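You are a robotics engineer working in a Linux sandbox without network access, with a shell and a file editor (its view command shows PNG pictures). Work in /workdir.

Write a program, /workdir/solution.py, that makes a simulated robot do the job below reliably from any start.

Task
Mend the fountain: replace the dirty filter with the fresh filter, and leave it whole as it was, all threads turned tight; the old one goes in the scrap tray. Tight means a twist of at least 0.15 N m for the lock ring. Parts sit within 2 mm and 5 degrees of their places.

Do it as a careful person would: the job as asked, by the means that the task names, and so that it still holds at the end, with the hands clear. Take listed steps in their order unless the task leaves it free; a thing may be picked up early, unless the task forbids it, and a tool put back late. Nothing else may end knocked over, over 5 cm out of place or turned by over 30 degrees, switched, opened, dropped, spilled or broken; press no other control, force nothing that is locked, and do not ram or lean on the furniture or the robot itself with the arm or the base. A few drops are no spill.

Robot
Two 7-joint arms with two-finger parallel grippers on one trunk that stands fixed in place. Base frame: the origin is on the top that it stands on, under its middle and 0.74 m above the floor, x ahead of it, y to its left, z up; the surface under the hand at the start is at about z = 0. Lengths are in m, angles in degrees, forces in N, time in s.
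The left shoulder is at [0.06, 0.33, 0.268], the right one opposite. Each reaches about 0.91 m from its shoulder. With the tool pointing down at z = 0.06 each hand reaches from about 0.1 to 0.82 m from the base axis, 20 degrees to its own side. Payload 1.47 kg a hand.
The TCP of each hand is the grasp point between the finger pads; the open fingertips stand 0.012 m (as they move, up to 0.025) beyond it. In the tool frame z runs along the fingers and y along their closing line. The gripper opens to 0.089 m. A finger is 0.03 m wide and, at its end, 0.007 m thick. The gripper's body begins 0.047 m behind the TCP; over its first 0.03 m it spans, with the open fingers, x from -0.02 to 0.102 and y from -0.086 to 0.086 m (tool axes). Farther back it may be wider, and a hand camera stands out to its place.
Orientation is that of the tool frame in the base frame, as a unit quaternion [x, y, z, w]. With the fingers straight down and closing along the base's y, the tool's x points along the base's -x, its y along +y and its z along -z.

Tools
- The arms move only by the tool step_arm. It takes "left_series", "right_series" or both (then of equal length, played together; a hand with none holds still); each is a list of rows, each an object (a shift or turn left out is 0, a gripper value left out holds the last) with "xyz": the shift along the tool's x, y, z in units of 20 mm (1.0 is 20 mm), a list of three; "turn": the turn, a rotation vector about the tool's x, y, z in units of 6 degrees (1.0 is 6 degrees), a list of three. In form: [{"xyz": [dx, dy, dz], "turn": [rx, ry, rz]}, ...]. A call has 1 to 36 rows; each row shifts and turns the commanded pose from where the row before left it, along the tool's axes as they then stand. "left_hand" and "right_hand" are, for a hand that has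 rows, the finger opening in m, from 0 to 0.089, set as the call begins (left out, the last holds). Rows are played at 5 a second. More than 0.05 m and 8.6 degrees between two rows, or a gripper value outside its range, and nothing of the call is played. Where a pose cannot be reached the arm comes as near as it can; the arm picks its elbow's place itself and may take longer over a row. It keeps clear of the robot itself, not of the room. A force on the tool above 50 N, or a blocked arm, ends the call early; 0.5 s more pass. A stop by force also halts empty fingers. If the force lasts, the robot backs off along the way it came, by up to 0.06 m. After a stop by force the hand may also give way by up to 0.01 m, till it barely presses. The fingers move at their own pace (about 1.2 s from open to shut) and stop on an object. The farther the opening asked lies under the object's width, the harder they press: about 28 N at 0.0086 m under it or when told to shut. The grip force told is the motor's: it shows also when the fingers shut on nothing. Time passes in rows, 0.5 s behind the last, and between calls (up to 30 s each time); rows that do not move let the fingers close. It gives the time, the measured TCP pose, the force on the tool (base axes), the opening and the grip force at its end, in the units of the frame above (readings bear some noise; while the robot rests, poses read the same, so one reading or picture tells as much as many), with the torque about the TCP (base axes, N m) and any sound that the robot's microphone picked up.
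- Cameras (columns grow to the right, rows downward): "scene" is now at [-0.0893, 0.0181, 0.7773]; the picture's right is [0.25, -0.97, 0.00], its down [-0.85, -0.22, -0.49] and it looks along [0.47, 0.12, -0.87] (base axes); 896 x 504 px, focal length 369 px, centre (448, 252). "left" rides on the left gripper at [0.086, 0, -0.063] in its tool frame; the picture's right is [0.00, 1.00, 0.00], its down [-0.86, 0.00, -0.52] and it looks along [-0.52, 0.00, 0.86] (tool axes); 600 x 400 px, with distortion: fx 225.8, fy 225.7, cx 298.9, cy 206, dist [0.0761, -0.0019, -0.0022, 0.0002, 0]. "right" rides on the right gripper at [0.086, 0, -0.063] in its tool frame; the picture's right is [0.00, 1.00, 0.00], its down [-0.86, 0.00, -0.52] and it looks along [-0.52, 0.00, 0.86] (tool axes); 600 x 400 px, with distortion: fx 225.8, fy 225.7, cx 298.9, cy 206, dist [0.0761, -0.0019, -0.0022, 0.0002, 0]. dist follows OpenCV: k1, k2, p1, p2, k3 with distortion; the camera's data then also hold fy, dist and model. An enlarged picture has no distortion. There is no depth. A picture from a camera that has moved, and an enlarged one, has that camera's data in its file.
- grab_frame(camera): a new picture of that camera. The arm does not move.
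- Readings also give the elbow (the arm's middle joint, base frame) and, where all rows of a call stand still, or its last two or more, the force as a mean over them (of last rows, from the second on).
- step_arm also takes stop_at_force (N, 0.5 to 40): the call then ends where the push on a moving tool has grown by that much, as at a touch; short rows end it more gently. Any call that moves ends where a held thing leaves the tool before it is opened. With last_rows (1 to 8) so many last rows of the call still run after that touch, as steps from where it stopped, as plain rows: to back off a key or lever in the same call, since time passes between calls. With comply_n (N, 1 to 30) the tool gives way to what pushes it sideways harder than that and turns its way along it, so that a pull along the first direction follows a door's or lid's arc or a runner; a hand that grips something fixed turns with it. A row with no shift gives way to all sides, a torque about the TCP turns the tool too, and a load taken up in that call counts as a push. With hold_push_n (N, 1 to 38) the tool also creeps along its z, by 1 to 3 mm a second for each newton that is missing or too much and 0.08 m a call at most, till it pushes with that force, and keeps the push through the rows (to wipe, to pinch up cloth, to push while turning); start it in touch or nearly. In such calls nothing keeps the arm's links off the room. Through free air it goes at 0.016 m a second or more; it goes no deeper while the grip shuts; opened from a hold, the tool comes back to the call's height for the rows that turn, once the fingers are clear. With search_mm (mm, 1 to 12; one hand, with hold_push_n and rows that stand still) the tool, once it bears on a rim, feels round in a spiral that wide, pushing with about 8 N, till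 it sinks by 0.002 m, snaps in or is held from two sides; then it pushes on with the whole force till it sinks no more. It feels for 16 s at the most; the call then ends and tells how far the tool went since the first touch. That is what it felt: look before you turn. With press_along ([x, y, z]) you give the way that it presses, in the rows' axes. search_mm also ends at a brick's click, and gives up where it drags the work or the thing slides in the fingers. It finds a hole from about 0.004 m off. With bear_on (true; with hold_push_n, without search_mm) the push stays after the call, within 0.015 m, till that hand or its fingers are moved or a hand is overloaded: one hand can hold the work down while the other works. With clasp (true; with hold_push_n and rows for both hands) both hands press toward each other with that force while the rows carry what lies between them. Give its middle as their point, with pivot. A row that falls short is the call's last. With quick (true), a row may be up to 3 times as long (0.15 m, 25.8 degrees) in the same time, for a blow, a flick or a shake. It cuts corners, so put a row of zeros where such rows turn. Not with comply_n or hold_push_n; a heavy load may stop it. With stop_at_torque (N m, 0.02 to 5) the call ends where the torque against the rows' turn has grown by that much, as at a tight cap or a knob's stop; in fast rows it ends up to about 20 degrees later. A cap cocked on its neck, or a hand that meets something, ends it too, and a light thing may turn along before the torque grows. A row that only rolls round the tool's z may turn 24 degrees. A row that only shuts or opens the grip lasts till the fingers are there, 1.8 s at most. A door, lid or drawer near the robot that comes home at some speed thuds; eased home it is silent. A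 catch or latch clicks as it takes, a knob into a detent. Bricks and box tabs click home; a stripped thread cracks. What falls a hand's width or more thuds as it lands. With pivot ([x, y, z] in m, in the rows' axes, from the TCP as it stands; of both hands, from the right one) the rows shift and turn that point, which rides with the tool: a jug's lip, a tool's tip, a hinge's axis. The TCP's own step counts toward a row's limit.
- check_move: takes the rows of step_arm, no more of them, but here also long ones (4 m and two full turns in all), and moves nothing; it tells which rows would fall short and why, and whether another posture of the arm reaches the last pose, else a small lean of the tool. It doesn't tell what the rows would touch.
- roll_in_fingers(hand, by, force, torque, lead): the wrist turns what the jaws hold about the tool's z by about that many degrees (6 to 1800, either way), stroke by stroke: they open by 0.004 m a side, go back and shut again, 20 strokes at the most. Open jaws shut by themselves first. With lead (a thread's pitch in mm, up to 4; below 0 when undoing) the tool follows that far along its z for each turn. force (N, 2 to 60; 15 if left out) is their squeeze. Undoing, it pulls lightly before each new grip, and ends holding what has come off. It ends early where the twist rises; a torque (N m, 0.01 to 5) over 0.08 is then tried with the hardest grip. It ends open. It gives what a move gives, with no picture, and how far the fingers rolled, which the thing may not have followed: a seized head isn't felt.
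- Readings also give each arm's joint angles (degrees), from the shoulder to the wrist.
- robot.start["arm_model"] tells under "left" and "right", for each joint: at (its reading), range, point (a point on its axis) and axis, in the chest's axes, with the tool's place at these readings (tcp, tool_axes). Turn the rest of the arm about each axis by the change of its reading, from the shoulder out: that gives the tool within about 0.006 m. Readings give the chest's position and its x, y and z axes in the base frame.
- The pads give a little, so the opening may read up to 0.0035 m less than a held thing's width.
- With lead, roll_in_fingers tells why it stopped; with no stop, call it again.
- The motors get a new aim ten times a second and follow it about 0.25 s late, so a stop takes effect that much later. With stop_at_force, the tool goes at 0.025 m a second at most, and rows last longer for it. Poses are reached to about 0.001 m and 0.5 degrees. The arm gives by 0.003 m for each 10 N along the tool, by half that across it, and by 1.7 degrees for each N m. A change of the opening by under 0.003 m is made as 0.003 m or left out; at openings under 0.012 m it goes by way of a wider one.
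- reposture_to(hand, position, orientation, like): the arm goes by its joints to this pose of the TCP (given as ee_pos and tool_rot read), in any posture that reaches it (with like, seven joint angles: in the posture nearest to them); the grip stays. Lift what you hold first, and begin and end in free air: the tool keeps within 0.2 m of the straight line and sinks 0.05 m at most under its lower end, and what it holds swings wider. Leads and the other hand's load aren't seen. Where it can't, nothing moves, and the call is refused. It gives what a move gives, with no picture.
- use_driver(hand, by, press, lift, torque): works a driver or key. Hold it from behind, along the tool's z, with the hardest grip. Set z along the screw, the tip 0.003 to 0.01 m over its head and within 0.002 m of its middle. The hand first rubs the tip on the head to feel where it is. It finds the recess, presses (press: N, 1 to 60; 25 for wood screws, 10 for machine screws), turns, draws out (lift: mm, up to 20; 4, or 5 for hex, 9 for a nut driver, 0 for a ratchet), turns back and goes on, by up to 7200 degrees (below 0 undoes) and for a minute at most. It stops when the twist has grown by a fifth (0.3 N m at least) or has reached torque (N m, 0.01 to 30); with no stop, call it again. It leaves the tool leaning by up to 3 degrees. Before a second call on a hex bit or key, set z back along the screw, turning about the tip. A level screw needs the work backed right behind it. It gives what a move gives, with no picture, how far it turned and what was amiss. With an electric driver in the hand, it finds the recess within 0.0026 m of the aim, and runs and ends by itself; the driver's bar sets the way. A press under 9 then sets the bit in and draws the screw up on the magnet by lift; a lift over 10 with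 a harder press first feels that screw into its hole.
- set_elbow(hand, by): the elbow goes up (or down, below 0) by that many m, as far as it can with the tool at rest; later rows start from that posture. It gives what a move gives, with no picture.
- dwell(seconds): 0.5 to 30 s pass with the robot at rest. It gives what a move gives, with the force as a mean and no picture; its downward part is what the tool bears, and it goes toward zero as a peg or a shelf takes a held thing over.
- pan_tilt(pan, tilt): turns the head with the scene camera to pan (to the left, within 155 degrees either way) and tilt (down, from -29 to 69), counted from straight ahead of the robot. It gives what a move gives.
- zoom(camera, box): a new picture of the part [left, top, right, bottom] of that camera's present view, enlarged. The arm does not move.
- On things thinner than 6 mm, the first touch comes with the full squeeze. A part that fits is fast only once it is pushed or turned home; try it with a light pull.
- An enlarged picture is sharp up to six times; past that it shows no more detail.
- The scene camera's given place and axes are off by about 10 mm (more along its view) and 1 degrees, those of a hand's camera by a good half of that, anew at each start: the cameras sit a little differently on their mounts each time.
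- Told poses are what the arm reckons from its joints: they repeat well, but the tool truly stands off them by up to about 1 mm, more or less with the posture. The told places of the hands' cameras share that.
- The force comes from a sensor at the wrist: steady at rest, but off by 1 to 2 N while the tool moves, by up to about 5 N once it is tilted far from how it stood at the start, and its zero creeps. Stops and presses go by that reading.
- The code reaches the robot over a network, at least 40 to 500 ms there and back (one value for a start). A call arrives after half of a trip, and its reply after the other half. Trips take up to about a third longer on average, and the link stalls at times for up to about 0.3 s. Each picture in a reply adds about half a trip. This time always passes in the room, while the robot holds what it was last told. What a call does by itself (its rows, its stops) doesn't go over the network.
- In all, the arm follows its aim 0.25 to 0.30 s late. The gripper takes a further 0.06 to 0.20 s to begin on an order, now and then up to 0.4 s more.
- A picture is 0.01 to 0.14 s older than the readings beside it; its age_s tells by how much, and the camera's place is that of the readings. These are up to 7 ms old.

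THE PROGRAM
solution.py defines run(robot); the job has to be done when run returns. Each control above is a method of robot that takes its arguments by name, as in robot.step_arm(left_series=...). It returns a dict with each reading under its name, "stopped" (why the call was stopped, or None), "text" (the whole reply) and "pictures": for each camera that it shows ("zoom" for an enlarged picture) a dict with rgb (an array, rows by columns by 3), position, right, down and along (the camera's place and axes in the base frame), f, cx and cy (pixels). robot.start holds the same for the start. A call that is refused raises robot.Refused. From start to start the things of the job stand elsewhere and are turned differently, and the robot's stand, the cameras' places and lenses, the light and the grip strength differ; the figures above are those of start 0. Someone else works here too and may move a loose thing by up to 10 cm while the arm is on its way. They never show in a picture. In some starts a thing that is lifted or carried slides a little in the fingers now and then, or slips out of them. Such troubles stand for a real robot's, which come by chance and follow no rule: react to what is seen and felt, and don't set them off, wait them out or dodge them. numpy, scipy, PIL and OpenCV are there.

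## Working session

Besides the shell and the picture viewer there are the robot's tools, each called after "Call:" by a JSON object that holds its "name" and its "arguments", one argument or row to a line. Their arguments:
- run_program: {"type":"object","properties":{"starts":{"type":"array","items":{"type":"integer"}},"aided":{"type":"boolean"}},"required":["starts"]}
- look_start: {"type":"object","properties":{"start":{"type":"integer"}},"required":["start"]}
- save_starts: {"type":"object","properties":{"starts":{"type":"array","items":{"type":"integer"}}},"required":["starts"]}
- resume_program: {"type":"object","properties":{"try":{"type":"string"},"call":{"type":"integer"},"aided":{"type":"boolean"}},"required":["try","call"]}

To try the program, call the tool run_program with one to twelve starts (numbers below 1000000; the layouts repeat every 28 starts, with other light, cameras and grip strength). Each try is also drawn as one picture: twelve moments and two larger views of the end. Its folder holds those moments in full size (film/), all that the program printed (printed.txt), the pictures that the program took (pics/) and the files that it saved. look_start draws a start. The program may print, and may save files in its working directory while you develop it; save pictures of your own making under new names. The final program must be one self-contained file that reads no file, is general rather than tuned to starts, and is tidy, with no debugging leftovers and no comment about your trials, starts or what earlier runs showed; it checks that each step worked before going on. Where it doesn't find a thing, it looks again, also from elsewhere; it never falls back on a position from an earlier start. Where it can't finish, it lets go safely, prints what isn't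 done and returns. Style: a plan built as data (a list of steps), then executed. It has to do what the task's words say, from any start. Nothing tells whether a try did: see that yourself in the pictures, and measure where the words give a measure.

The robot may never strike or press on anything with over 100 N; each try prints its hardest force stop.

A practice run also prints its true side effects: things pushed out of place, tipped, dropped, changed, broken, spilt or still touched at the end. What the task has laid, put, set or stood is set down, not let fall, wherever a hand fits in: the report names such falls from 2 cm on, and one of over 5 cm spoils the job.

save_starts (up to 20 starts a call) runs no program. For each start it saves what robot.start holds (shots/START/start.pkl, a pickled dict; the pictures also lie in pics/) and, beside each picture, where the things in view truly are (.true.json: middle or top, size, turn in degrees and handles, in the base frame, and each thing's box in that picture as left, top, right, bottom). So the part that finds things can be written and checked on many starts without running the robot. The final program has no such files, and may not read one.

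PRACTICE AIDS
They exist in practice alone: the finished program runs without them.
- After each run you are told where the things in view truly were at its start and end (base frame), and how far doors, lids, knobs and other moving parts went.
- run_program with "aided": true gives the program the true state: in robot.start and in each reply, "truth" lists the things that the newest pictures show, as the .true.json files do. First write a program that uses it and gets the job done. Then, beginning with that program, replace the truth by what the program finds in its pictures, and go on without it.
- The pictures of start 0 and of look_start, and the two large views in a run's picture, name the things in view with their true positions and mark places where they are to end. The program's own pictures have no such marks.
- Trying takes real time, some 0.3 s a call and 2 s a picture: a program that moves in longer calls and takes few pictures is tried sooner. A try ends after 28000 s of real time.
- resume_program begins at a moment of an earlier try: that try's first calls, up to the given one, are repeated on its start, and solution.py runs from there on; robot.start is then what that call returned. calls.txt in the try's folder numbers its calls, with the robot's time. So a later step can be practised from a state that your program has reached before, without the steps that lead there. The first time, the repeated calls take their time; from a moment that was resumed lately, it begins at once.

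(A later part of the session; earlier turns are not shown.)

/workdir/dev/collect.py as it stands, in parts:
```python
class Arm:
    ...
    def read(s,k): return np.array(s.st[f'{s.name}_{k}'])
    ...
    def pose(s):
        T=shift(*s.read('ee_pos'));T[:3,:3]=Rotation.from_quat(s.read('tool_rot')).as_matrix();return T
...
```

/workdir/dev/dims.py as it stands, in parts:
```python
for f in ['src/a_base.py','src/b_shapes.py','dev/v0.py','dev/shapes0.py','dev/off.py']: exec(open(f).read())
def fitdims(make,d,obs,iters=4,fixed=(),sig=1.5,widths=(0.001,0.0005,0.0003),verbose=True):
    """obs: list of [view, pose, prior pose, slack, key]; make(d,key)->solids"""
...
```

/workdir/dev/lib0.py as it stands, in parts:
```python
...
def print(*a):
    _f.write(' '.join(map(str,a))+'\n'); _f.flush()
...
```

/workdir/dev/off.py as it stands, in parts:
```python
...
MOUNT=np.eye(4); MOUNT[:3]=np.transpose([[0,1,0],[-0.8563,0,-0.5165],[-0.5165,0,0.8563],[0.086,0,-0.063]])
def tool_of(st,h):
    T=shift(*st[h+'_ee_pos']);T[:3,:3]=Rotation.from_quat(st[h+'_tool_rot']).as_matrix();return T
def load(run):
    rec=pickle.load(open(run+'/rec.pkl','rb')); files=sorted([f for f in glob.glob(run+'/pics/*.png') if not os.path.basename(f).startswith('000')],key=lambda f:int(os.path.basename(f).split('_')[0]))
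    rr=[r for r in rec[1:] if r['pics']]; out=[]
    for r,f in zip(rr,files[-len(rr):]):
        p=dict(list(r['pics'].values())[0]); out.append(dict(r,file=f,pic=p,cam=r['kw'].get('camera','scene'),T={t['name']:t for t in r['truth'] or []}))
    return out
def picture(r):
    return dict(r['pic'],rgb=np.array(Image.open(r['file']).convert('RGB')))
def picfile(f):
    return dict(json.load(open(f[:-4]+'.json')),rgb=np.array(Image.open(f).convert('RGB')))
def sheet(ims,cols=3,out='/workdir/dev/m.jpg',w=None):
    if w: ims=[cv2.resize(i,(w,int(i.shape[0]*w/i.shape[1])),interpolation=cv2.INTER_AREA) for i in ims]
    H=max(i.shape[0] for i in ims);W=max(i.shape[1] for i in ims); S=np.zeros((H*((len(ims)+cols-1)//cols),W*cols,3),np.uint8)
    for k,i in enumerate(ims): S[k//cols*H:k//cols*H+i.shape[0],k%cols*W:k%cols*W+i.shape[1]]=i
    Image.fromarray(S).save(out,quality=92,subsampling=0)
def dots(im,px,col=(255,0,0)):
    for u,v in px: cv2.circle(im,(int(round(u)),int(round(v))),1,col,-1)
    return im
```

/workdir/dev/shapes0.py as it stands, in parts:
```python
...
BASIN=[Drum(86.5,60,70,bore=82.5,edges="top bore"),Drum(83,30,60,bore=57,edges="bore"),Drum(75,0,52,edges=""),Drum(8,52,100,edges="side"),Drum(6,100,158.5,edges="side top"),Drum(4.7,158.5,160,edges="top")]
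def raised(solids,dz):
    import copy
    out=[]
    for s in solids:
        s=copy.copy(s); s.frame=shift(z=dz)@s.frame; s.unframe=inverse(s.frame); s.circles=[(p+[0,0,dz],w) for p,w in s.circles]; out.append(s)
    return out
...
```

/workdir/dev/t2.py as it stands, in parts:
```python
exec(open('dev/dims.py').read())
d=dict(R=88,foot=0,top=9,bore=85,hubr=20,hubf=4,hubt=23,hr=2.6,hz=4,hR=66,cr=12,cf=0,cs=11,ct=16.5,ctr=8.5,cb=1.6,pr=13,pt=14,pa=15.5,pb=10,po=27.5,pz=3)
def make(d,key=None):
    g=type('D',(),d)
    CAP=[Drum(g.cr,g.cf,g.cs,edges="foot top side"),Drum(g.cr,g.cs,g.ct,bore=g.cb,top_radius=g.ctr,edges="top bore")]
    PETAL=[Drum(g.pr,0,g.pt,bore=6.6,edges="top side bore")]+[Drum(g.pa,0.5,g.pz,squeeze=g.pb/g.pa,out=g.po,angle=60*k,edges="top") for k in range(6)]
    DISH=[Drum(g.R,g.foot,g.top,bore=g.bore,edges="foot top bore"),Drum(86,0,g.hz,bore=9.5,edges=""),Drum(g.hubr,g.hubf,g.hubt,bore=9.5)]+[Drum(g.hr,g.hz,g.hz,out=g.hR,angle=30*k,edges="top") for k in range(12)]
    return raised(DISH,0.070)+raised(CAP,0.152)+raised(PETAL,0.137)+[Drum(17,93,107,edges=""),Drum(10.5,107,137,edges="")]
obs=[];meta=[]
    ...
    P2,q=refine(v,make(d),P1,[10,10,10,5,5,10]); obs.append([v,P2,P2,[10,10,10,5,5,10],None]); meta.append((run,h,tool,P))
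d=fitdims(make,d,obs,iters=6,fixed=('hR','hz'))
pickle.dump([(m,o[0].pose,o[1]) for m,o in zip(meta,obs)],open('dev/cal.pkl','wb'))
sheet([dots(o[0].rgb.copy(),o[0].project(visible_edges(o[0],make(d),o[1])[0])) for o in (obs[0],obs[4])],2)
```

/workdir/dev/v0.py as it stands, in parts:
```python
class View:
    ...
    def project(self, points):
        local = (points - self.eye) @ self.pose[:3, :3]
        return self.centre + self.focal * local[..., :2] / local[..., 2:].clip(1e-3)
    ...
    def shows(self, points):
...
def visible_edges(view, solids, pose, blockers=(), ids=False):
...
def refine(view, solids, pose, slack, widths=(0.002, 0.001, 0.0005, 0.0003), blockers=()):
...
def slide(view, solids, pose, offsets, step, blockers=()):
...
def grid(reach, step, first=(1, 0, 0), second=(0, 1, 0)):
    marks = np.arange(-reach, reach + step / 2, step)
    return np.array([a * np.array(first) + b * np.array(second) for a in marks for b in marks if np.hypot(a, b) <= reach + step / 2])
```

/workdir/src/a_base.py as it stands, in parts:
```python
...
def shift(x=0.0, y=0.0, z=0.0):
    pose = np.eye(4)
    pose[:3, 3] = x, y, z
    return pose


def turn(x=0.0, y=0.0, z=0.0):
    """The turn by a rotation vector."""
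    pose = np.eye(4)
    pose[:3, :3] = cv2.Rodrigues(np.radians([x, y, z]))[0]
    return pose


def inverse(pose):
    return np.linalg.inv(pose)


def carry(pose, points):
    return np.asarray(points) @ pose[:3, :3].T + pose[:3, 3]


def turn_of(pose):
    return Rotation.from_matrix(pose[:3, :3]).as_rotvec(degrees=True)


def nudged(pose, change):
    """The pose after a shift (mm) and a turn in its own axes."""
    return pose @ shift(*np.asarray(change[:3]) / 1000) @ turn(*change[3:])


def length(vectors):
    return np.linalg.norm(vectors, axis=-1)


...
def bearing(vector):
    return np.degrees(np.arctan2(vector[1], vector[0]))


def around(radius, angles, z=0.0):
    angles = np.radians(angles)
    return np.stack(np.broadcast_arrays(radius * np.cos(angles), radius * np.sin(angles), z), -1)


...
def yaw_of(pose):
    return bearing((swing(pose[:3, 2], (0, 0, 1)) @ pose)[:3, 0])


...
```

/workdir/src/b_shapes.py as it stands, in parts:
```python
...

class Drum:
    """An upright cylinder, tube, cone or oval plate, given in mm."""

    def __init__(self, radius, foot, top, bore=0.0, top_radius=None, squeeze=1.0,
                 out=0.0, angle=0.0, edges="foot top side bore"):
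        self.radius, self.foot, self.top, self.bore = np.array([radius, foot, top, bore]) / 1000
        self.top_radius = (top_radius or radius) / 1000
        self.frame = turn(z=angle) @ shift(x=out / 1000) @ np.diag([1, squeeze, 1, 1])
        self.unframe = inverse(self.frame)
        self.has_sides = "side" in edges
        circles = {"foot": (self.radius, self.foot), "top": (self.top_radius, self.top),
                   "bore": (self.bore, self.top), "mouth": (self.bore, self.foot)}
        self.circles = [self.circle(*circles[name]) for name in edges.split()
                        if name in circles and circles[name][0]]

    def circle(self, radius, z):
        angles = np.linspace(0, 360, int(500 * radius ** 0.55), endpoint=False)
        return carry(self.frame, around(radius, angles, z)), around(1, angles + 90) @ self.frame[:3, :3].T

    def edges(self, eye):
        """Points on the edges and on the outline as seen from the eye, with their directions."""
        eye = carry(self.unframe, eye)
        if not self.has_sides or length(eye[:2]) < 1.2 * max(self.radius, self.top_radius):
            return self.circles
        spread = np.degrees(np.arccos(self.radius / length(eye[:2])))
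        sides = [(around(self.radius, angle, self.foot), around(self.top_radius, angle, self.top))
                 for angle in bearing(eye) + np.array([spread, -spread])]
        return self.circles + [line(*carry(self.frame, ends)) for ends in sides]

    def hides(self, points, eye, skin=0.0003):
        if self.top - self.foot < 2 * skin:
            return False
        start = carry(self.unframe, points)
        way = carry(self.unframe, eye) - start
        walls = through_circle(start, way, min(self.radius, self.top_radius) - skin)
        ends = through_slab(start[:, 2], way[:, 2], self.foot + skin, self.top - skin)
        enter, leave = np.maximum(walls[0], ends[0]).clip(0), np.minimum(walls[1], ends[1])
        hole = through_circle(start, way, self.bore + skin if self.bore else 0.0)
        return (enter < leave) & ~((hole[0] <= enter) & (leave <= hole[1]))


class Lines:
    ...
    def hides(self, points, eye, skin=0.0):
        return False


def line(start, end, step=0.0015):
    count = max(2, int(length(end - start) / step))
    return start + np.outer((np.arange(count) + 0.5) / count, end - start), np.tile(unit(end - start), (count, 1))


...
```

View /workdir/dev/m.jpg

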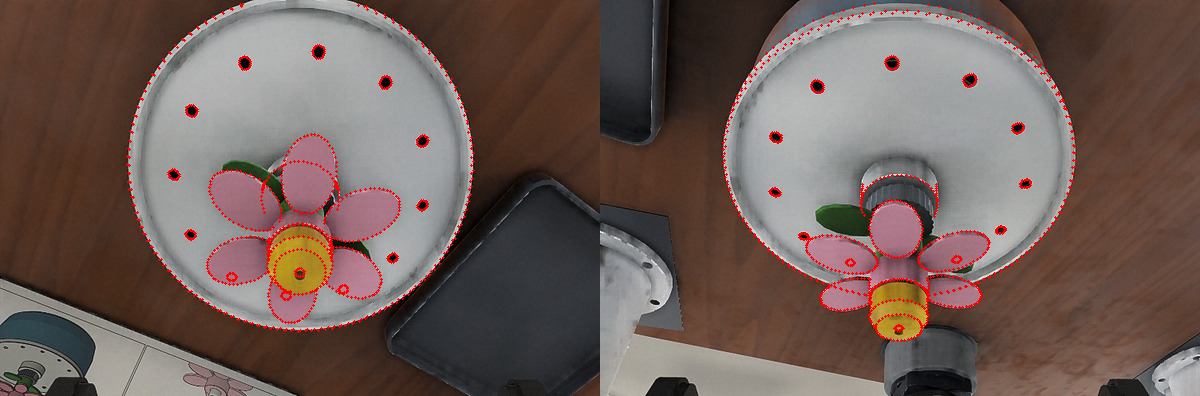

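```bash
cd /workdir && python3 - <<'EOF'
import re
s=open('dev/t2.py').read()
s=s.replace("d=dict(R=88,foot=0,top=9,bore=85,hubr=20,hubf=4,hubt=23,hr=2.6,hz=4,hR=66,cr=12,cf=0,cs=11,ct=16.5,ctr=8.5,cb=1.6,pr=13,pt=14,pa=15.5,pb=10,po=27.5,pz=3)",
"d=dict(R=88,foot=4,top=13,bore=85,hubr=20,hubt=23,hr=2.7,hz=8,hR=66,cr=12,cf=0,cs=11,ct=16,ctr=9.4,cb=1.6,pr=13,pt=14,pa=15.7,pb=10.5,po=27,pz=2)")
s=s.replace("g.hubf","g.hz").replace("Drum(g.pa,0.5,g.pz","Drum(g.pa,g.pz-2,g.pz").replace("fixed=('hR','hz')","fixed=('R','ct')").replace("iters=6","iters=8")
s=s.replace("sheet([dots(o[0].rgb.copy(),o[0].project(visible_edges(o[0],make(d),o[1])[0])) for o in (obs[0],obs[4])],2)","sheet([big(o[0],make(d),o[1])[:,200:1000] for o in (obs[0],obs[4])],2)")
open('dev/t2.py','w').write(s)
open('dev/off.py','a').write('''
def big(v,S,P,k=2,blockers=()):
    im=cv2.resize(v.rgb,None,fx=k,fy=k,interpolation=cv2.INTER_CUBIC)
    return dots(im,(v.project(visible_edges(v,S,P,blockers)[0])+0.5)*k-0.5)
''')
EOF
time python3 dev/t2.py
```

```text
0 0.887 1.54
1 0.904 1.35
2 0.886 0.83
3 0.88 0.61
4 0.902 0.82
5 0.917 0.75
6 0.911 0.62
7 0.909 0.61
foot=7.92(0.21) top=13.85(0.19) bore=87.95(0.04) hubr=19.70(0.08) hubt=24.67(0.33) hr=2.68(0.02) hz=9.87(0.17) hR=65.91(0.04) cr=12.00(0.04) cf=-0.08(1.50) cs=10.85(0.16) ctr=9.44(0.06) cb=1.67(0.09) pr=12.75(0.05) pt=15.78(0.20) pa=15.74(0.05) pb=10.48(0.03) po=26.99(0.05) pz=2.55(0.12)
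real	0m27.105s
user	0m27.140s
sys	0m0.152s
```

View /workdir/dev/m.jpg

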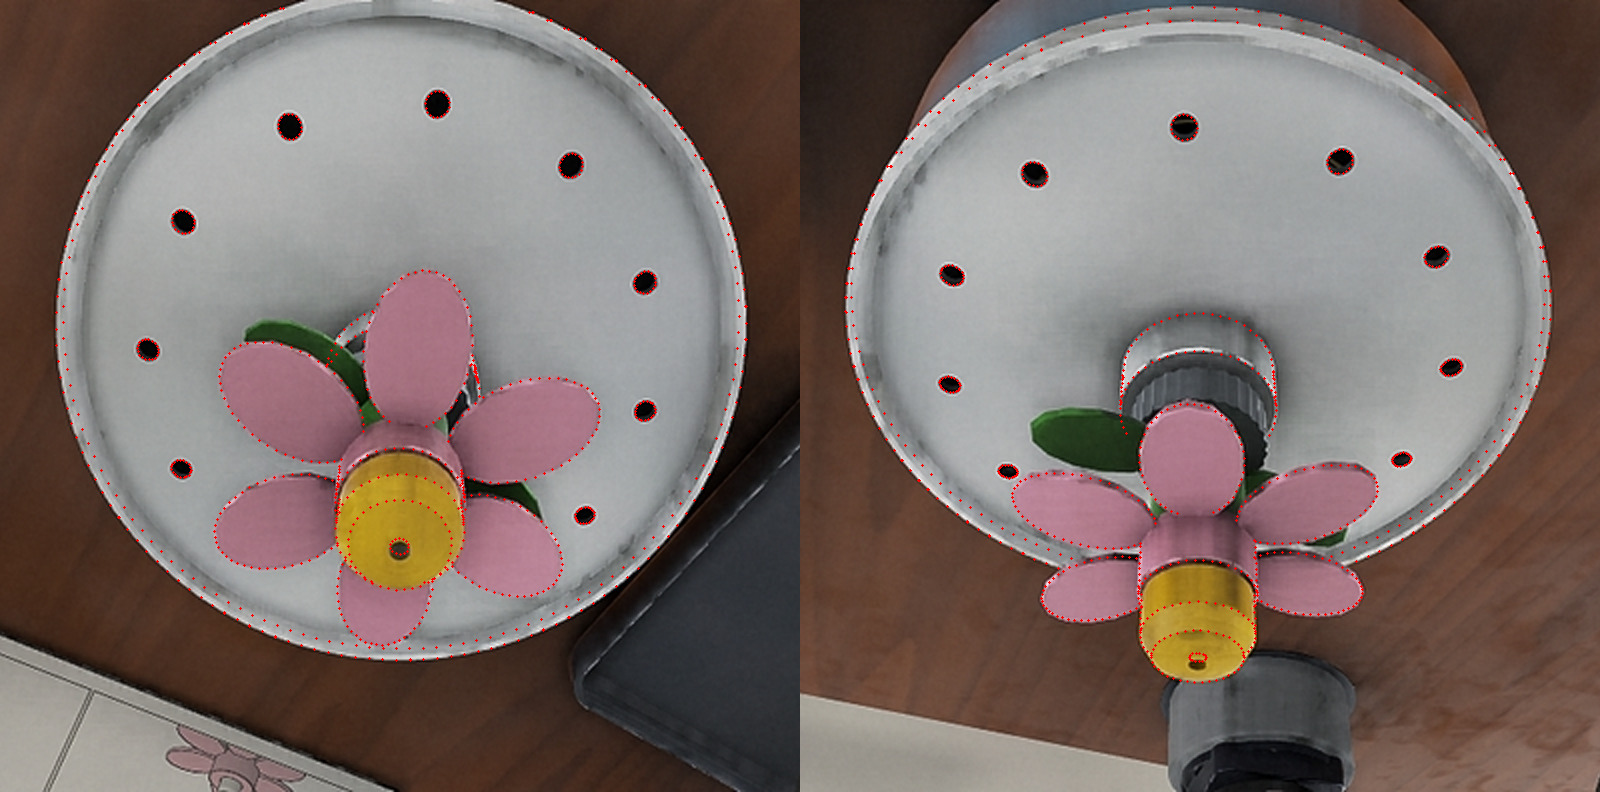

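```bash
cd /workdir && python3 - <<'EOF'
s=open('src/b_shapes.py').read()
a=s.index('class Drum'); b=s.index('    def hides(self, points, eye, skin=0.0003)')
s=s[:a]+'''class Drum:
    """An upright cylinder, tube or oval plate, given in mm.

    Its edges name what shows in a picture; "back" is the far half of the top's edge.
    """

    def __init__(self, radius, foot, top, edges="foot top side bore", bore=0.0, squeeze=1.0, out=0.0, angle=0.0):
        self.radius, self.foot, self.top, self.bore = np.array([radius, foot, top, bore]) / 1000
        self.frame = turn(z=angle) @ shift(x=out / 1000) @ np.diag([1, squeeze, 1, 1])
        self.unframe = inverse(self.frame)
        self.has_sides = "side" in edges
        circles = {"foot": (self.radius, self.foot), "top": (self.radius, self.top),
                   "back": (self.radius, self.top), "bore": (self.bore, self.top)}
        self.circles = {name: self.circle(*circles[name]) for name in edges.split()
                        if name in circles and circles[name][0]}

    def circle(self, radius, z):
        angles = np.linspace(0, 360, int(500 * radius ** 0.55), endpoint=False)
        return carry(self.frame, around(radius, angles, z)), around(1, angles + 90) @ self.frame[:3, :3].T

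    def edges(self, eye):
        """Points on the edges and on the outline as seen from the eye, with their directions."""
        for name, (points, ways) in self.circles.items():
            kept = (np.cross(ways, eye - points)[:, 2] > 0) | (name != "back")
            yield points[kept], ways[kept]
        eye = carry(self.unframe, eye)
        if self.has_sides and length(eye[:2]) > 1.2 * self.radius:
            spread = np.degrees(np.arccos(self.radius / length(eye[:2])))
            for angle in bearing(eye) + np.array([spread, -spread]):
                yield line(*carry(self.frame, around(self.radius, angle, np.array([self.foot, self.top]))))

'''+s[b:].replace("min(self.radius, self.top_radius) - skin","self.radius - skin")
open('src/b_shapes.py','w').write(s)
s=open('dev/shapes0.py').read()
s=s[s.index('def raised'):s.index('WHOLE=')].replace("s.circles=[(p+[0,0,dz],w) for p,w in s.circles]","s.circles={k:(p+[0,0,dz],w) for k,(p,w) in s.circles.items()}")
open('dev/shapes0.py','w').write(s)
s=open('dev/t2.py').read()
a=s.index('d=dict');b=s.index('obs=[]')
s=s[:a]+'''d=dict(R=88,foot=5.5,top=12,hubr=19.8,hubt=23,hr=2.7,hz=8,hR=66,cr=12,cs=10,cz=14.3,ct=16,ctr=9.4,cb=1.7,pr=12.8,pt=14,pa=15.7,pb=10.5,po=27,pz=2,pf=0)
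def make(d,key=None):
    g=type('D',(),d)
    CAP=[Drum(g.cr,0,g.cs,"back side"),Drum(g.ctr,g.cs,g.cz,"back"),Drum(g.cb,g.ct,g.ct,"top")]
    PETAL=[Drum(g.pr,0,g.pt,"top side bore",bore=6.6)]+[Drum(g.pa,g.pf,g.pz,"foot back",squeeze=g.pb/g.pa,out=g.po,angle=60*k) for k in range(6)]
    DISH=[Drum(g.R,g.foot,g.top,"foot back",bore=85),Drum(86,0,g.hz,"",bore=9.5),Drum(g.hubr,g.hz,g.hubt,bore=9.5)]+[Drum(g.hr,g.hz,g.hz,"top",out=g.hR,angle=30*k) for k in range(12)]
    DISH[1]=Drum(86,5.5,g.hz,"",bore=9.5)
    return raised(DISH,0.070)+raised(CAP,0.152)+raised(PETAL,0.137)+[Drum(17,93,107,""),Drum(10.5,107,137,"")]
'''+s[b:].replace("fixed=('R','ct')","fixed=('hR','pf')").replace("iters=8","iters=5")
open('dev/t2.py','w').write(s)
EOF
python3 dev/t2.py
cat > dev/t3.py <<'EOF'
exec(open('dev/dims.py').read())
D=pickle.load(open('dev/cal.pkl','rb'))
for run in sorted({m[0] for m,_,_ in D}):
    for h in ('left','right'):
        O=[(m,c,P) for m,c,P in D if m[0]==run and m[1]==h]
        if not O: continue
        Pt=O[0][0][3]
        for mode in ('cam','tool'):
          def res(x):
            F=nudged(Pt,x[6:]); r=[x[:3]/6,x[3:6]/0.6]
            for m,c,P in O:
                base=c if mode=='cam' else m[2]@MOUNT
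                E=inverse(F@shift(z=0.12))@nudged(base,x[:6])@inverse(c)@P@shift(z=0.12)
                r+=[E[:3,3]*1000/0.5,turn_of(E)/0.3]
            return np.concatenate(r)
          s=least_squares(res,np.zeros(12)); r=s.fun[6:].reshape(-1,6)
          sd=np.sqrt(np.diag(np.linalg.inv(s.jac.T@s.jac)))
          print(run,h[0],mode,len(O),'mount',s.x[:6],'F',(nudged(Pt,s.x[6:])@shift(z=.12)-Pt@shift(z=.12))[:3,3]*1000,s.x[9:],'rms',(r[:,:3].std()*0.5).round(2),(r[:,3:].std()*0.3).round(2),'sd',sd[6:9])
EOF
python3 dev/t3.py
```

```text
0 0.935 0.39
1 0.946 0.23
2 0.945 0.32
3 0.944 0.26
4 0.943 0.44
R=88.08(0.07) foot=5.88(0.47) top=12.29(0.28) hubr=19.69(0.08) hubt=23.03(0.33) hr=2.68(0.02) hz=8.28(0.19) cr=11.96(0.06) cs=9.82(0.23) cz=12.90(0.25) ct=16.31(0.17) ctr=10.43(0.12) cb=1.77(0.06) pr=12.72(0.05) pt=14.23(0.19) pa=15.61(0.05) pb=10.31(0.03) po=27.02(0.05) pz=1.63(0.13)
011_start0 l cam 5 mount [ 1.16  3.84 -1.35  0.23 -0.04 -0.12] F [-0.14 -0.13 -0.18] [-0.05 -0.04  0.36] rms 0.13 0.05 sd [0.4  0.39 1.06]
011_start0 l tool 5 mount [ 0.48  2.83 -1.59  0.2  -0.06 -0.12] F [0.11 0.14 0.58] [-0.05  0.04  0.39] rms 0.16 0.08 sd [0.4  0.39 1.06]
011_start0 r cam 5 mount [ 6.1  -0.35 -8.8  -0.04 -0.14 -0.21] F [ 0.07 -0.06 -0.12] [ 0.01 -0.07  0.44] rms 0.08 0.04 sd [0.39 0.4  1.07]
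011_start0 r tool 5 mount [ 5.15 -0.04 -7.86 -0.13 -0.12 -0.2 ] F [ 0.5   0.1  -0.49] [ 0.02 -0.02  0.51] rms 0.23 0.07 sd [0.39 0.4  1.06]
012_start1 l cam 5 mount [ 1.01  0.91 16.47 -0.16  0.33  0.22] F [0.05 0.23 1.1 ] [0.12 0.   0.27] rms 0.15 0.05 sd [0.4  0.39 1.07]
012_start1 l tool 5 mount [ 0.32 -0.76 17.52 -0.22  0.36  0.15] F [-0.31  0.01  0.55] [ 0.09 -0.1   0.37] rms 0.16 0.06 sd [0.4  0.39 1.07]
012_start1 r cam 4 mount [-0.8  -0.47  3.21 -0.03 -0.26 -0.22] F [0.23 0.62 1.01] [-0.    0.1   0.23] rms 0.1 0.04 sd [0.43 0.43 1.72]
012_start1 r tool 4 mount [-1.73  0.18  4.19 -0.12 -0.27 -0.17] F [0.32 0.4  0.76] [-0.07  0.02  0.18] rms 0.28 0.09 sd [0.43 0.43 1.71]
012_start12 l cam 4 mount [-0.3   1.   -4.83  0.6   0.36  0.38] F [-0.18  0.33  0.96] [-0.01  0.    0.28] rms 0.09 0.05 sd [0.43 0.42 1.09]
012_start12 l tool 4 mount [-0.9   0.43 -5.9   0.54  0.33  0.33] F [0.18 0.26 2.54] [ 0.04 -0.04  0.29] rms 0.16 0.08 sd [0.43 0.42 1.09]
012_start12 r cam 5 mount [-3.57  5.91 -9.19 -0.19  0.54  0.18] F [-0.02  1.01 -0.37] [-0.04  0.08  0.17] rms 0.14 0.05 sd [0.39 0.4  1.07]
012_start12 r tool 5 mount [-4.74  6.99 -9.42 -0.27  0.57  0.21] F [0.1  0.82 0.58] [0.03 0.04 0.12] rms 0.14 0.09 sd [0.39 0.4  1.06]
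012_start7 l cam 5 mount [-1.03 -1.46 -6.49 -0.23 -0.01  0.08] F [ 0.07 -0.   -0.25] [-0.06  0.05  0.05] rms 0.08 0.04 sd [0.39 0.39 1.07]
012_start7 l tool 5 mount [-1.73 -2.54 -6.28 -0.25 -0.02  0.18] F [ 0.39 -0.13 -0.08] [-0.02 -0.08  0.04] rms 0.14 0.09 sd [0.39 0.39 1.07]
012_start7 r cam 4 mount [ 2.09 -9.18  6.36  0.25  0.24  0.2 ] F [-0.01 -0.03  1.34] [-0.01  0.11  0.35] rms 0.1 0.04 sd [0.43 0.43 1.73]
012_start7 r tool 4 mount [ 1.13 -8.38  6.01  0.15  0.19  0.25] F [ 0.28 -0.25  2.22] [-0.01 -0.02  0.4 ] rms 0.13 0.08 sd [0.43 0.43 1.72]
```

```bash
cd /workdir && cat > dev/t4.py <<'EOF'
exec(open('dev/dims.py').read())
for run in ['011_start0','012_start1']:
  for r in load('runs/'+run):
    h=r['cam']
    if h=='scene': continue
    tool=tool_of(r['state'],h); c=np.eye(4); c[:3]=np.transpose([r['pic'][k] for k in ("right", "down", "along", "position")])
    e=c@inverse(MOUNT)
    print(run[-2:],h[0],r['name'][:4],'tool',(inverse(tool)@e)[:3,3]*1000,'world',(e-tool)[:3,3]*1000,turn_of(inverse(tool)@e),r['pic'].get('age_s'))
print(r['pic'],r['state'])
for s in range(3):
    st=pickle.load(open(f'shots/{s}/start.pkl','rb'))
    for h in('left','right'):
        tool=tool_of(st,h); c=np.eye(4); c[:3]=np.transpose([st['pictures'][h][k] for k in ("right", "down", "along", "position")]);print((inverse(tool)@c)[:3,3]*1000)
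EOF
python3 dev/t4.py
```

```text
t0 l grab tool [ 0.71 -0.55  0.96] world [ 0.25  1.15 -0.57] [-0.04 -0.04  0.08] 0.044
t0 r grab tool [-0.62 -1.34  0.08] world [ 0.68  1.26 -0.34] [-0.06 -0.04  0.  ] 0.033
t0 l grab tool [ 0.78 -0.51  0.93] world [ 1.09  0.51 -0.52] [-0.18 -0.06  0.03] 0.024
t0 l grab tool [ 1.11 -0.67  0.78] world [ 1.37 -0.59 -0.24] [-0.04 -0.02  0.  ] 0.045
t0 l zoom tool [ 1.18 -0.64  1.18] world [-0.79 -1.09 -1.18] [0.06 0.06 0.06] 0.022
t0 l zoom tool [ 0.93 -0.52  1.5 ] world [ 1.02 -0.28 -1.5 ] [0.03 0.09 0.05] 0.023
t0 l zoom tool [ 0.81 -0.4   1.94] world [ 0.86 -0.28 -1.94] [0.02 0.05 0.03] 0.02
t0 l zoom tool [ 0.72 -0.64  0.53] world [ 1.06 -0.14 -0.26] [-0.07 -0.05  0.08] 0.045
t0 l zoom tool [ 0.84 -0.83  1.1 ] world [-0.41  1.11 -1.1 ] [ 0.03 -0.16  0.04] 0.046
t0 l zoom tool [ 0.86 -0.62  0.9 ] world [ 0.31  0.73 -1.14] [-0.11 -0.07 -0.  ] 0.03
t0 r grab tool [-1.1  -0.94  0.13] world [-0.94  0.94 -0.58] [-0.07 -0.02  0.05] 0.05
t0 r grab tool [-0.43 -1.29 -0.13] world [-1.28  0.49 -0.07] [-0.01 -0.14  0.08] 0.038
t0 r zoom tool [-1.24 -0.78 -0.12] world [-0.29  1.44  0.13] [-0.13 -0.01  0.15] 0.027
t0 r zoom tool [-0.94 -0.93 -0.04] world [-1.25 -0.43  0.05] [ 0.02 -0.14  0.06] 0.051
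t0 r zoom tool [-0.99 -0.87  0.06] world [-1.22 -0.5  -0.05] [ 0.01 -0.14  0.12] 0.048
t0 r zoom tool [-1.01 -1.49  0.32] world [-1.71 -0.08 -0.65] [-0.02 -0.18  0.06] 0.03
t0 r zoom tool [-0.23 -1.07  0.01] world [ 0.11 -1.09  0.  ] [-0.02 -0.13 -0.01] 0.021
t0 r zoom tool [-1.06 -1.25  0.33] world [-0.43 -1.62  0.05] [ 0.04 -0.07  0.06] 0.025
t1 l grab tool [ 1.21 -0.96  1.41] world [ 0.35  1.91 -0.77] [-0.08 -0.06 -0.04] 0.02
t1 r grab tool [-0.68 -1.33  0.1 ] world [ 0.65  1.3  -0.37] [ 0.04 -0.15 -0.06] 0.036
t1 l grab tool [ 0.83 -0.8   1.14] world [ 1.24  0.79 -0.68] [ 0.09 -0.03  0.04] 0.019
t1 l grab tool [ 0.55 -0.99  0.84] world [ 1.31 -0.02 -0.52] [0.03 0.03 0.03] 0.047
t1 l zoom tool [ 0.82 -0.46  0.89] world [-0.62 -0.71 -0.89] [-0.06 -0.19  0.03] 0.035
t1 l zoom tool [ 0.75 -1.01  1.12] world [ 1.25  0.06 -1.13] [ 0.17 -0.02  0.1 ] 0.027
t1 l zoom tool [ 0.69 -1.01  1.03] world [ 1.22  0.1  -1.04] [ 0.16 -0.01  0.15] 0.033
t1 l zoom tool [ 1.03 -0.88  1.19] world [ 1.55 -0.51 -0.76] [ 0.1  -0.   -0.01] 0.035
t1 l zoom tool [ 0.96 -0.49  0.9 ] world [ 0.07  1.07 -0.9 ] [-0.04 -0.04  0.07] 0.017
t1 l zoom tool [ 1.01 -0.45  1.58] world [ 0.33  0.5  -1.83] [ 0.07  0.01 -0.08] 0.026
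t1 r grab tool [-0.79 -0.96  0.05] world [-0.7   0.96 -0.39] [0.06 0.01 0.03] 0.018
t1 r grab tool [-1.21 -1.33  0.39] world [-1.61  0.15 -0.88] [-0.    0.04 -0.03] 0.033
t1 r zoom tool [-1.65 -0.58  0.31] world [-0.87  1.51 -0.31] [ 0.08  0.01 -0.03] 0.025
t1 r zoom tool [-1.   -1.59 -0.07] world [-1.84 -0.36  0.07] [-0.07  0.09  0.02] 0.03
t1 r zoom tool [-0.96 -1.58 -0.17] world [-1.82 -0.33  0.17] [-0.07  0.09  0.08] 0.016
t1 r zoom tool [-0.72 -1.1   0.38] world [-1.23 -0.12 -0.61] [-0.1  -0.17 -0.07] 0.019
t1 r zoom tool [-1.09 -0.99 -0.07] world [ 1.08 -1.    0.08] [-0.03 -0.18  0.07] 0.02
{'position': array([0.15, 0.12, 0.31]), 'right': array([ 0.02,  1.  , -0.01]), 'down': array([ 0.85, -0.01,  0.52]), 'along': array([ 0.52, -0.02, -0.85]), 'f': 465.6, 'cx': 297.6, 'cy': 281.3, 'age_s': 0.02} {'time': 70.2, 'left_ee_pos': [0.2891, 0.6055, 0.3957], 'left_tool_rot': [0.884, 0.414, 0.197, -0.09], 'left_contact_force': [0.0, 0.1, 0.2], 'left_ft_torque': [-0.02, 0.0, 0.0], 'left_width': 0.0887, 'left_grip_force': 0.1, 'left_joint angles': [-37.5, -43.1, -8.4, 134.0, -8.6, 64.1, 7.4], 'left_elbow': [-0.0738, 0.2367, 0.5171], 'right_ee_pos': [0.232, 0.1204, 0.2485], 'right_tool_rot': [0.007, 1.0, -0.005, 0.0], 'right_contact_force': [0.2, -0.3, 0.2], 'right_ft_torque': [0.04, 0.02, -0.01], 'right_width': 0.0887, 'right_grip_force': 0.0, 'right_joint angles': [-3.6, 55.8, 103.3, 106.6, -53.4, 91.8, -71.7], 'right_elbow': [0.2981, -0.294, 0.443]}
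[ 87.   -0.3 -62. ]
[ 85.2  -1.  -62.8]
[ 86.98  -0.2  -61.97]
[ 85.4  -1.1 -62.8]
[ 86.7   -0.53 -62.  ]
[ 85.3  -1.2 -62.7]
```

```bash
cd /workdir && cat > dev/t5.py <<'EOF'
exec(open('dev/dims.py').read())
CORR=[6.1,-0.35,-8.8,-0.04,-0.14,-0.21]
def V(f,op=0.05):
    v=View(picfile(f)); tool=v.pose@inverse(MOUNT); v.pose=nudged(v.pose,CORR); v.tool=tool; v.opening=op; return v
d=dict(sr=10.5,sb=6.6,la=16,lb=8,lo=26,lf=9,lt=11,rr=16.7,rb=8.7,pr=6,pz=158.5,tr=4.7,hb=9.5,
  BR=86.5,Bt=75,Bb=82.5,Ib=57,It=60,h1=22,h2=42,hr=2.6,FR=55,Ft=8,Fb=51,Fh=17,Fbo=9.5,sw=1.2)
def make(d,key):
    g=type('D',(),d)
    DISH=[Drum(88,5.5,12,"foot back",bore=85),Drum(86,5.5,8,"",bore=9.5),Drum(19.7,8,23,bore=g.hb)]+[Drum(2.7,8,8,"top",out=66,angle=30*k) for k in range(12)]
    STEM=[Drum(g.sr,0,30,bore=g.sb)]+[Drum(g.la,g.lf,g.lt,"foot back",squeeze=g.lb/g.la,out=g.lo,angle=180*k) for k in range(2)]
    RING=[Drum(g.rr,0,14,bore=g.rb)]
    POST=[Drum(8,52,100,"side"),Drum(g.pr,100,g.pz,"side back"),Drum(g.tr,g.pz,160,"top")]
    BASIN=[Drum(g.BR,60,g.Bt,"back bore",bore=g.Bb),Drum(83,52,g.It,"bore",bore=g.Ib)]
    FILTER=[Drum(g.FR,0,g.Ft,"foot top bore",bore=g.Fb),Drum(52,0,6,"",bore=9.5),Drum(g.Fh,7,22,bore=g.Fbo)]
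    return dict(stem=STEM,ring=RING,stempost=raised(DISH,.07)+raised(RING,.093)+raised(STEM,.107)+POST,ringpost=raised(DISH,.07)+raised(RING,.093)+POST,
      dishpost=raised(DISH,.07)+POST,filter=BASIN+POST+raised(FILTER,.052),basin=BASIN+POST)[key]
F=shift(.281,.115,0)@turn(z=-102)
obs=[]
def ontable(v,px):
    r=v.pose[:3,:3]@[*((np.array(px)-v.centre)/v.focal),1]; return v.eye-r*v.eye[2]/r[2]
for f,key,px in [('007_start0/pics/065','stempost',0),('007_start0/pics/080','stem',(282,165)),('007_start0/pics/085','ringpost',0),('008_start0/pics/114','ring',(280,165)),('008_start0/pics/132','filter',0),('009_start0/pics/153','basin',0)]:
    v=V('runs/'+f+'_zoom.png'); S=make(d,key); P=F if not px else shift(*ontable(v,px))
    sc,P=max((slide(v,S,P@turn(z=a),grid(0.012,0.002),0.002) for a in range(0,180,5)),key=lambda x:x[0])
    sl=[2.9,3,0.3,0.2,0.2,5]
    P,q=refine(v,S,P,sl); print(key,round(sc,2),round(q,2),P[:3,3]*1000,yaw_of(P))
    obs.append([v,P,P,sl,key])
d=fitdims(make,d,obs,iters=5,fixed=('h1','h2','hr','sw'))
sheet([big(o[0],make(d,o[4]),o[1])[:680,230:900] for o in obs],3)
EOF
time python3 dev/t5.py
```

```text
stempost 0.58 0.86 [280.9  114.03   0.12] -101.88299887136232
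stem 0.48 0.77 [259.45 -39.73   0.04] 77.16301260094795
ringpost 0.61 0.91 [280.73 114.57   0.04] 18.16494059299555
ring 0.55 0.87 [189.98  -0.1   -0.  ] 75.00014290002235
filter 0.66 0.78 [280.27 114.58  -0.16] -81.99888074147518
basin 0.57 0.66 [280.82 114.06  -0.3 ] -42.0019007458913
0 0.811 0.86
1 0.865 0.67
2 0.881 0.45
3 0.885 0.42
4 0.893 0.29
sr=10.82(0.11) sb=6.40(0.18) la=14.65(0.48) lb=8.62(0.16) lo=25.90(0.30) lf=10.28(1.27) lt=11.97(0.75) rr=16.54(0.10) rb=9.23(0.18) pr=6.00(0.08) pz=157.80(0.47) tr=4.86(0.15) hb=9.77(1.50) BR=86.05(0.31) Bt=74.42(0.64) Bb=80.07(0.29) Ib=55.97(0.29) It=58.90(0.84) FR=55.09(0.28) Ft=9.20(0.77) Fb=51.55(0.29) Fh=16.97(0.27) Fbo=8.55(0.51)
real	0m5.738s
user	0m5.749s
sys	0m0.124s
```

View /workdir/dev/m.jpg

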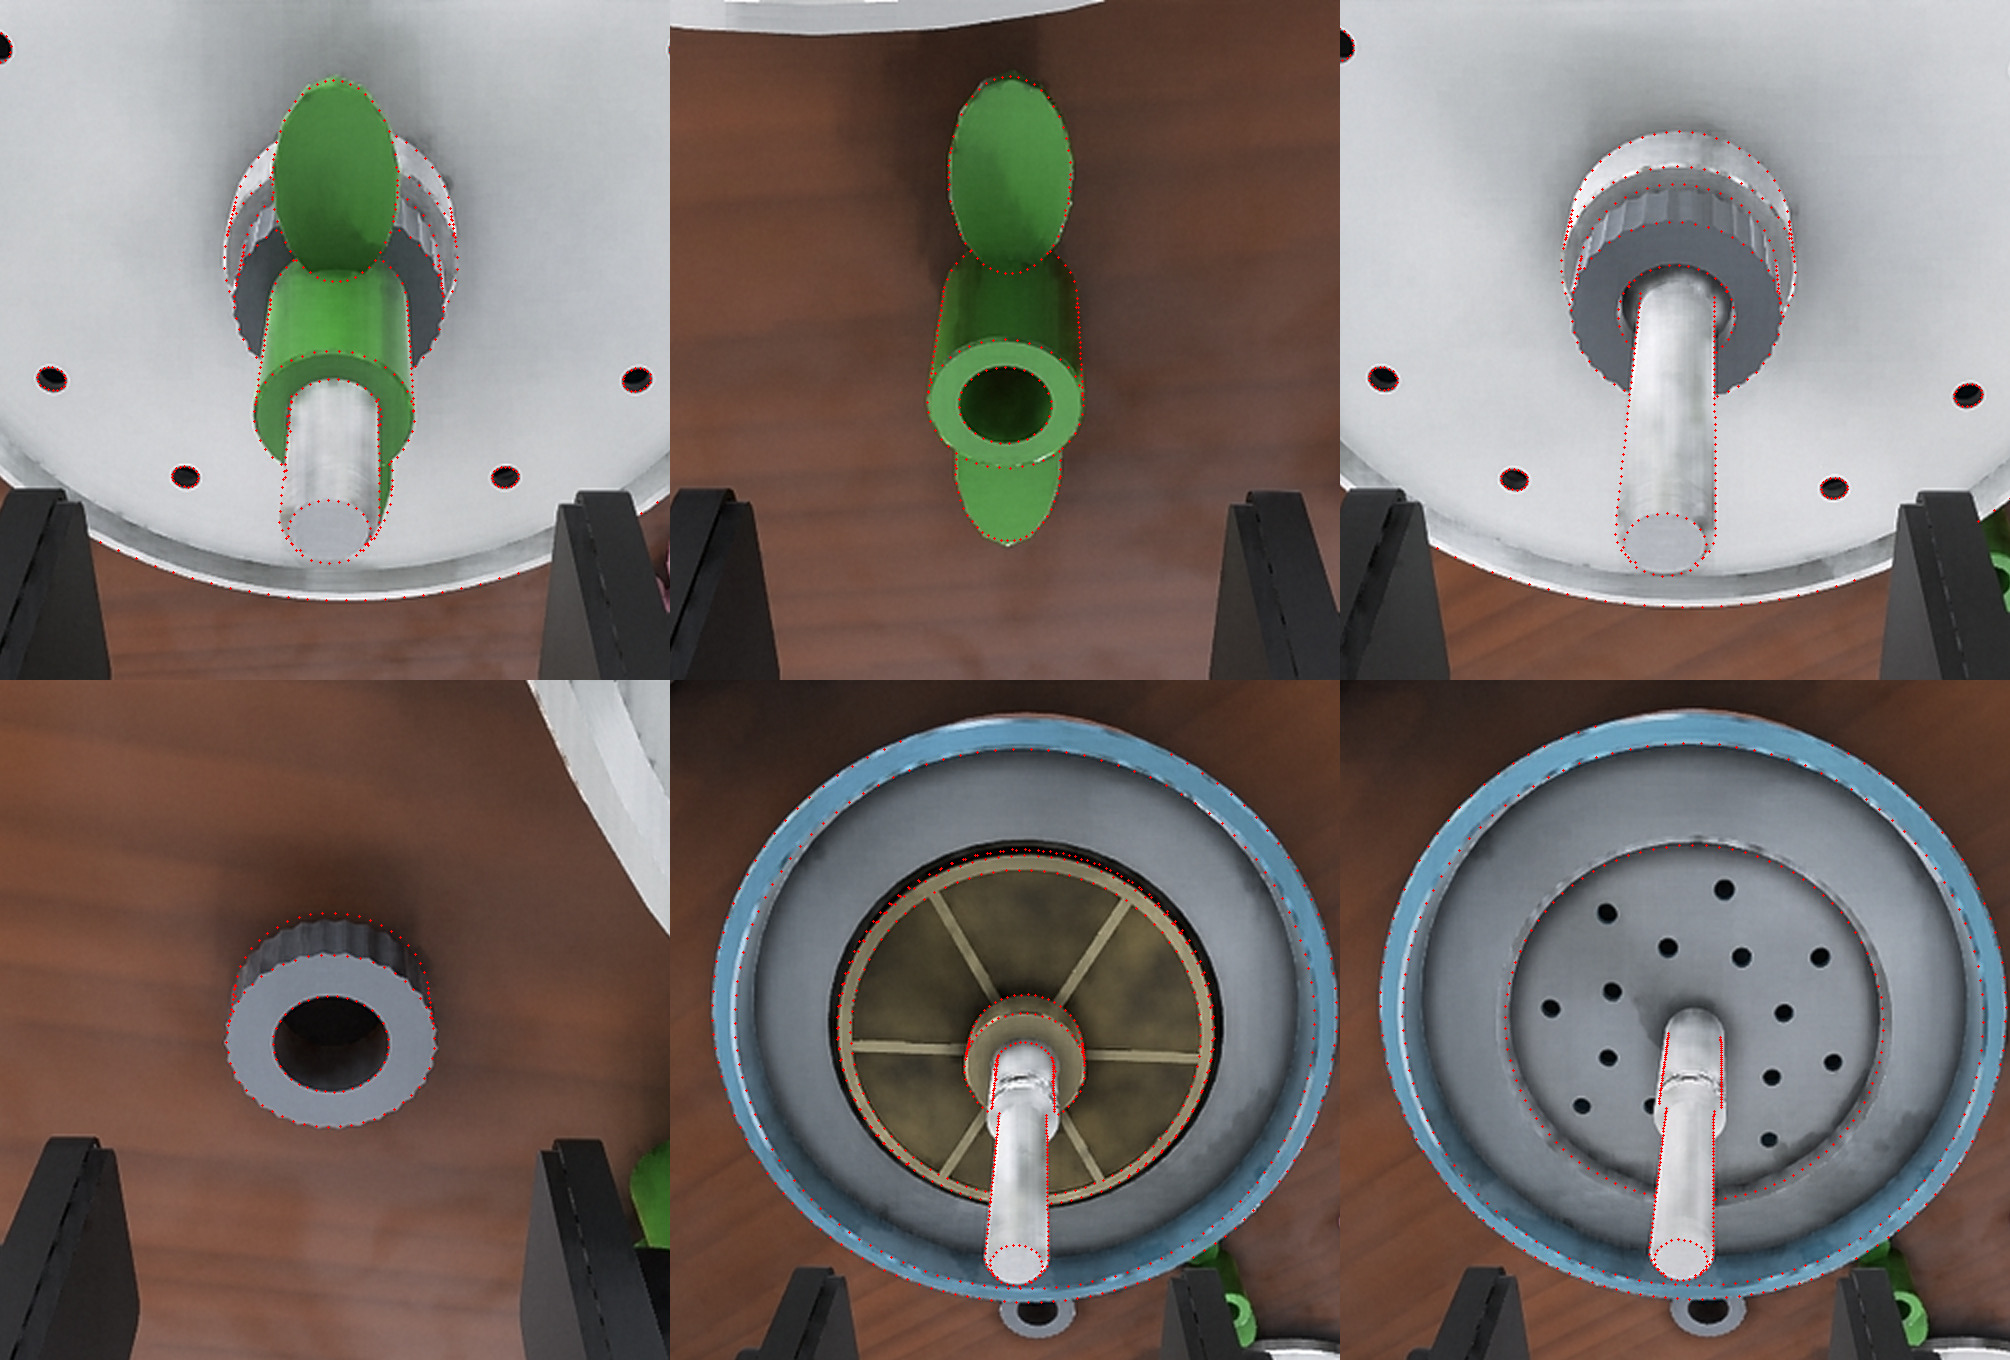

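```bash
cd /workdir && cat > dev/t6.py <<'EOF'
exec(open('dev/dims.py').read())
CORR=[6.1,-0.35,-8.8,-0.04,-0.14,-0.21]
def V(f):
    v=View(picfile(f)); v.pose=nudged(v.pose,CORR); return v
def at(v,px,z):
    r=v.pose[:3,:3]@[*((np.array(px)-v.centre)/v.focal),1]; return v.eye-r*(v.eye[2]-z)/r[2]
c=np.array([.2808,.1142,0])
v=V('runs/009_start0/pics/153_zoom.png')
for p in [(1724,889),(1607,913),(1668,947),(1742,957),(1820,957),(1551,1008),(1612,991),(1784,1012),(1608,1057),(1832,1062),(1771,1077)]:
    q=at(v,((p[0]-1340+230)/2,(p[1]-680)/2),.052)-c; print(round(length(q[:2])*1000,1),round((bearing(q)+102)%60),end=' | ')
v=V('runs/008_start0/pics/132_zoom.png');print()
for p in [(938,897),(1127,905),(856,1046),(1195,1058),(946,1175),(870,1041),(870,1052)]:
    q=at(v,((p[0]-670+230)/2,(p[1]-680)/2),.061)-c; print(round(length(q[:2])*1000,1),round((bearing(q)+102)%60,1),end=' | ')
print()
# colours from truth over all saved starts
import collections
C=collections.defaultdict(list)
for s in range(28):
    st=pickle.load(open(f'shots/{s}/start.pkl','rb'))
    for cam in('scene','left','right'):
        v=View(st['pictures'][cam]); T={t['name']:t for t in json.load(open(f'shots/{s}/pics/000_{cam}.true.json'))['things']}
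        for n,r,z in(('fresh filter',.035,.008),('scrap tray',.04,.004),('drinking dish',.07,.008)):
            if n in T and 'box' in T[n]:
                p=np.array([*T[n]['centre'][:2],T[n]['foot_top_z'][0]+z])+around(r,np.arange(0,360,15))
                if v.shows(p).all():
                    px=v.project(p).round().astype(int); col=np.median(v.smooth[px[:,1],px[:,0]],0)+4
                    C[n].append([np.log(col[0]/col[1]),np.log(col[1]/col[2]),col[1]])
for n in C: print(n,len(C[n]),np.percentile(C[n],[0,10,50,90,100],axis=0).T)
ims=[]
for run in ['011_start0','012_start7']:
  for r in load('runs/'+run)[:4:3]:
    v=View(picture(r)); t=r['T'].get('scrap tray')
    if not t: continue
    g=np.mgrid[-.11:.11:.0005,-.11:.11:.0005]; P=shift(*t['centre'][:2],t['foot_top_z'][1])@turn(z=t['yaw'])
    px=v.project(carry(P,np.stack([g[0],g[1],0*g[0]],-1))).astype(np.float32); ims.append(cv2.convertScaleAbs(cv2.remap(v.rgb,px[...,0],px[...,1],cv2.INTER_CUBIC),alpha=1.6))
sheet(ims,4)
EOF
python3 dev/t6.py
```

```text
44.4 21 | 44.2 5 | 28.4 47 | 28.4 2 | 44.2 36 | 43.8 50 | 28.1 31 | 28.3 18 | 27.7 16 | 43.7 51 | 27.7 33 | 
50.0 59.8 | 50.4 59.4 | 50.3 0.4 | 50.3 59.9 | 51.0 1.0 | 46.1 58.2 | 46.3 2.6 | 
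fresh filter 41 [[ -0.09  -0.05  -0.01   0.01   0.04]
 [ -0.06  -0.03  -0.     0.02   0.06]
 [118.07 172.55 207.68 244.07 258.7 ]]
scrap tray 49 [[ -0.11  -0.08  -0.05  -0.01   0.05]
 [ -0.15  -0.12  -0.06  -0.     0.04]
 [ 49.85  57.54  75.34 196.72 234.45]]
drinking dish 38 [[ -0.07  -0.03   0.01   0.05   0.07]
 [ -0.06  -0.03   0.     0.03   0.06]
 [146.23 156.87 180.2  221.49 258.54]]
```

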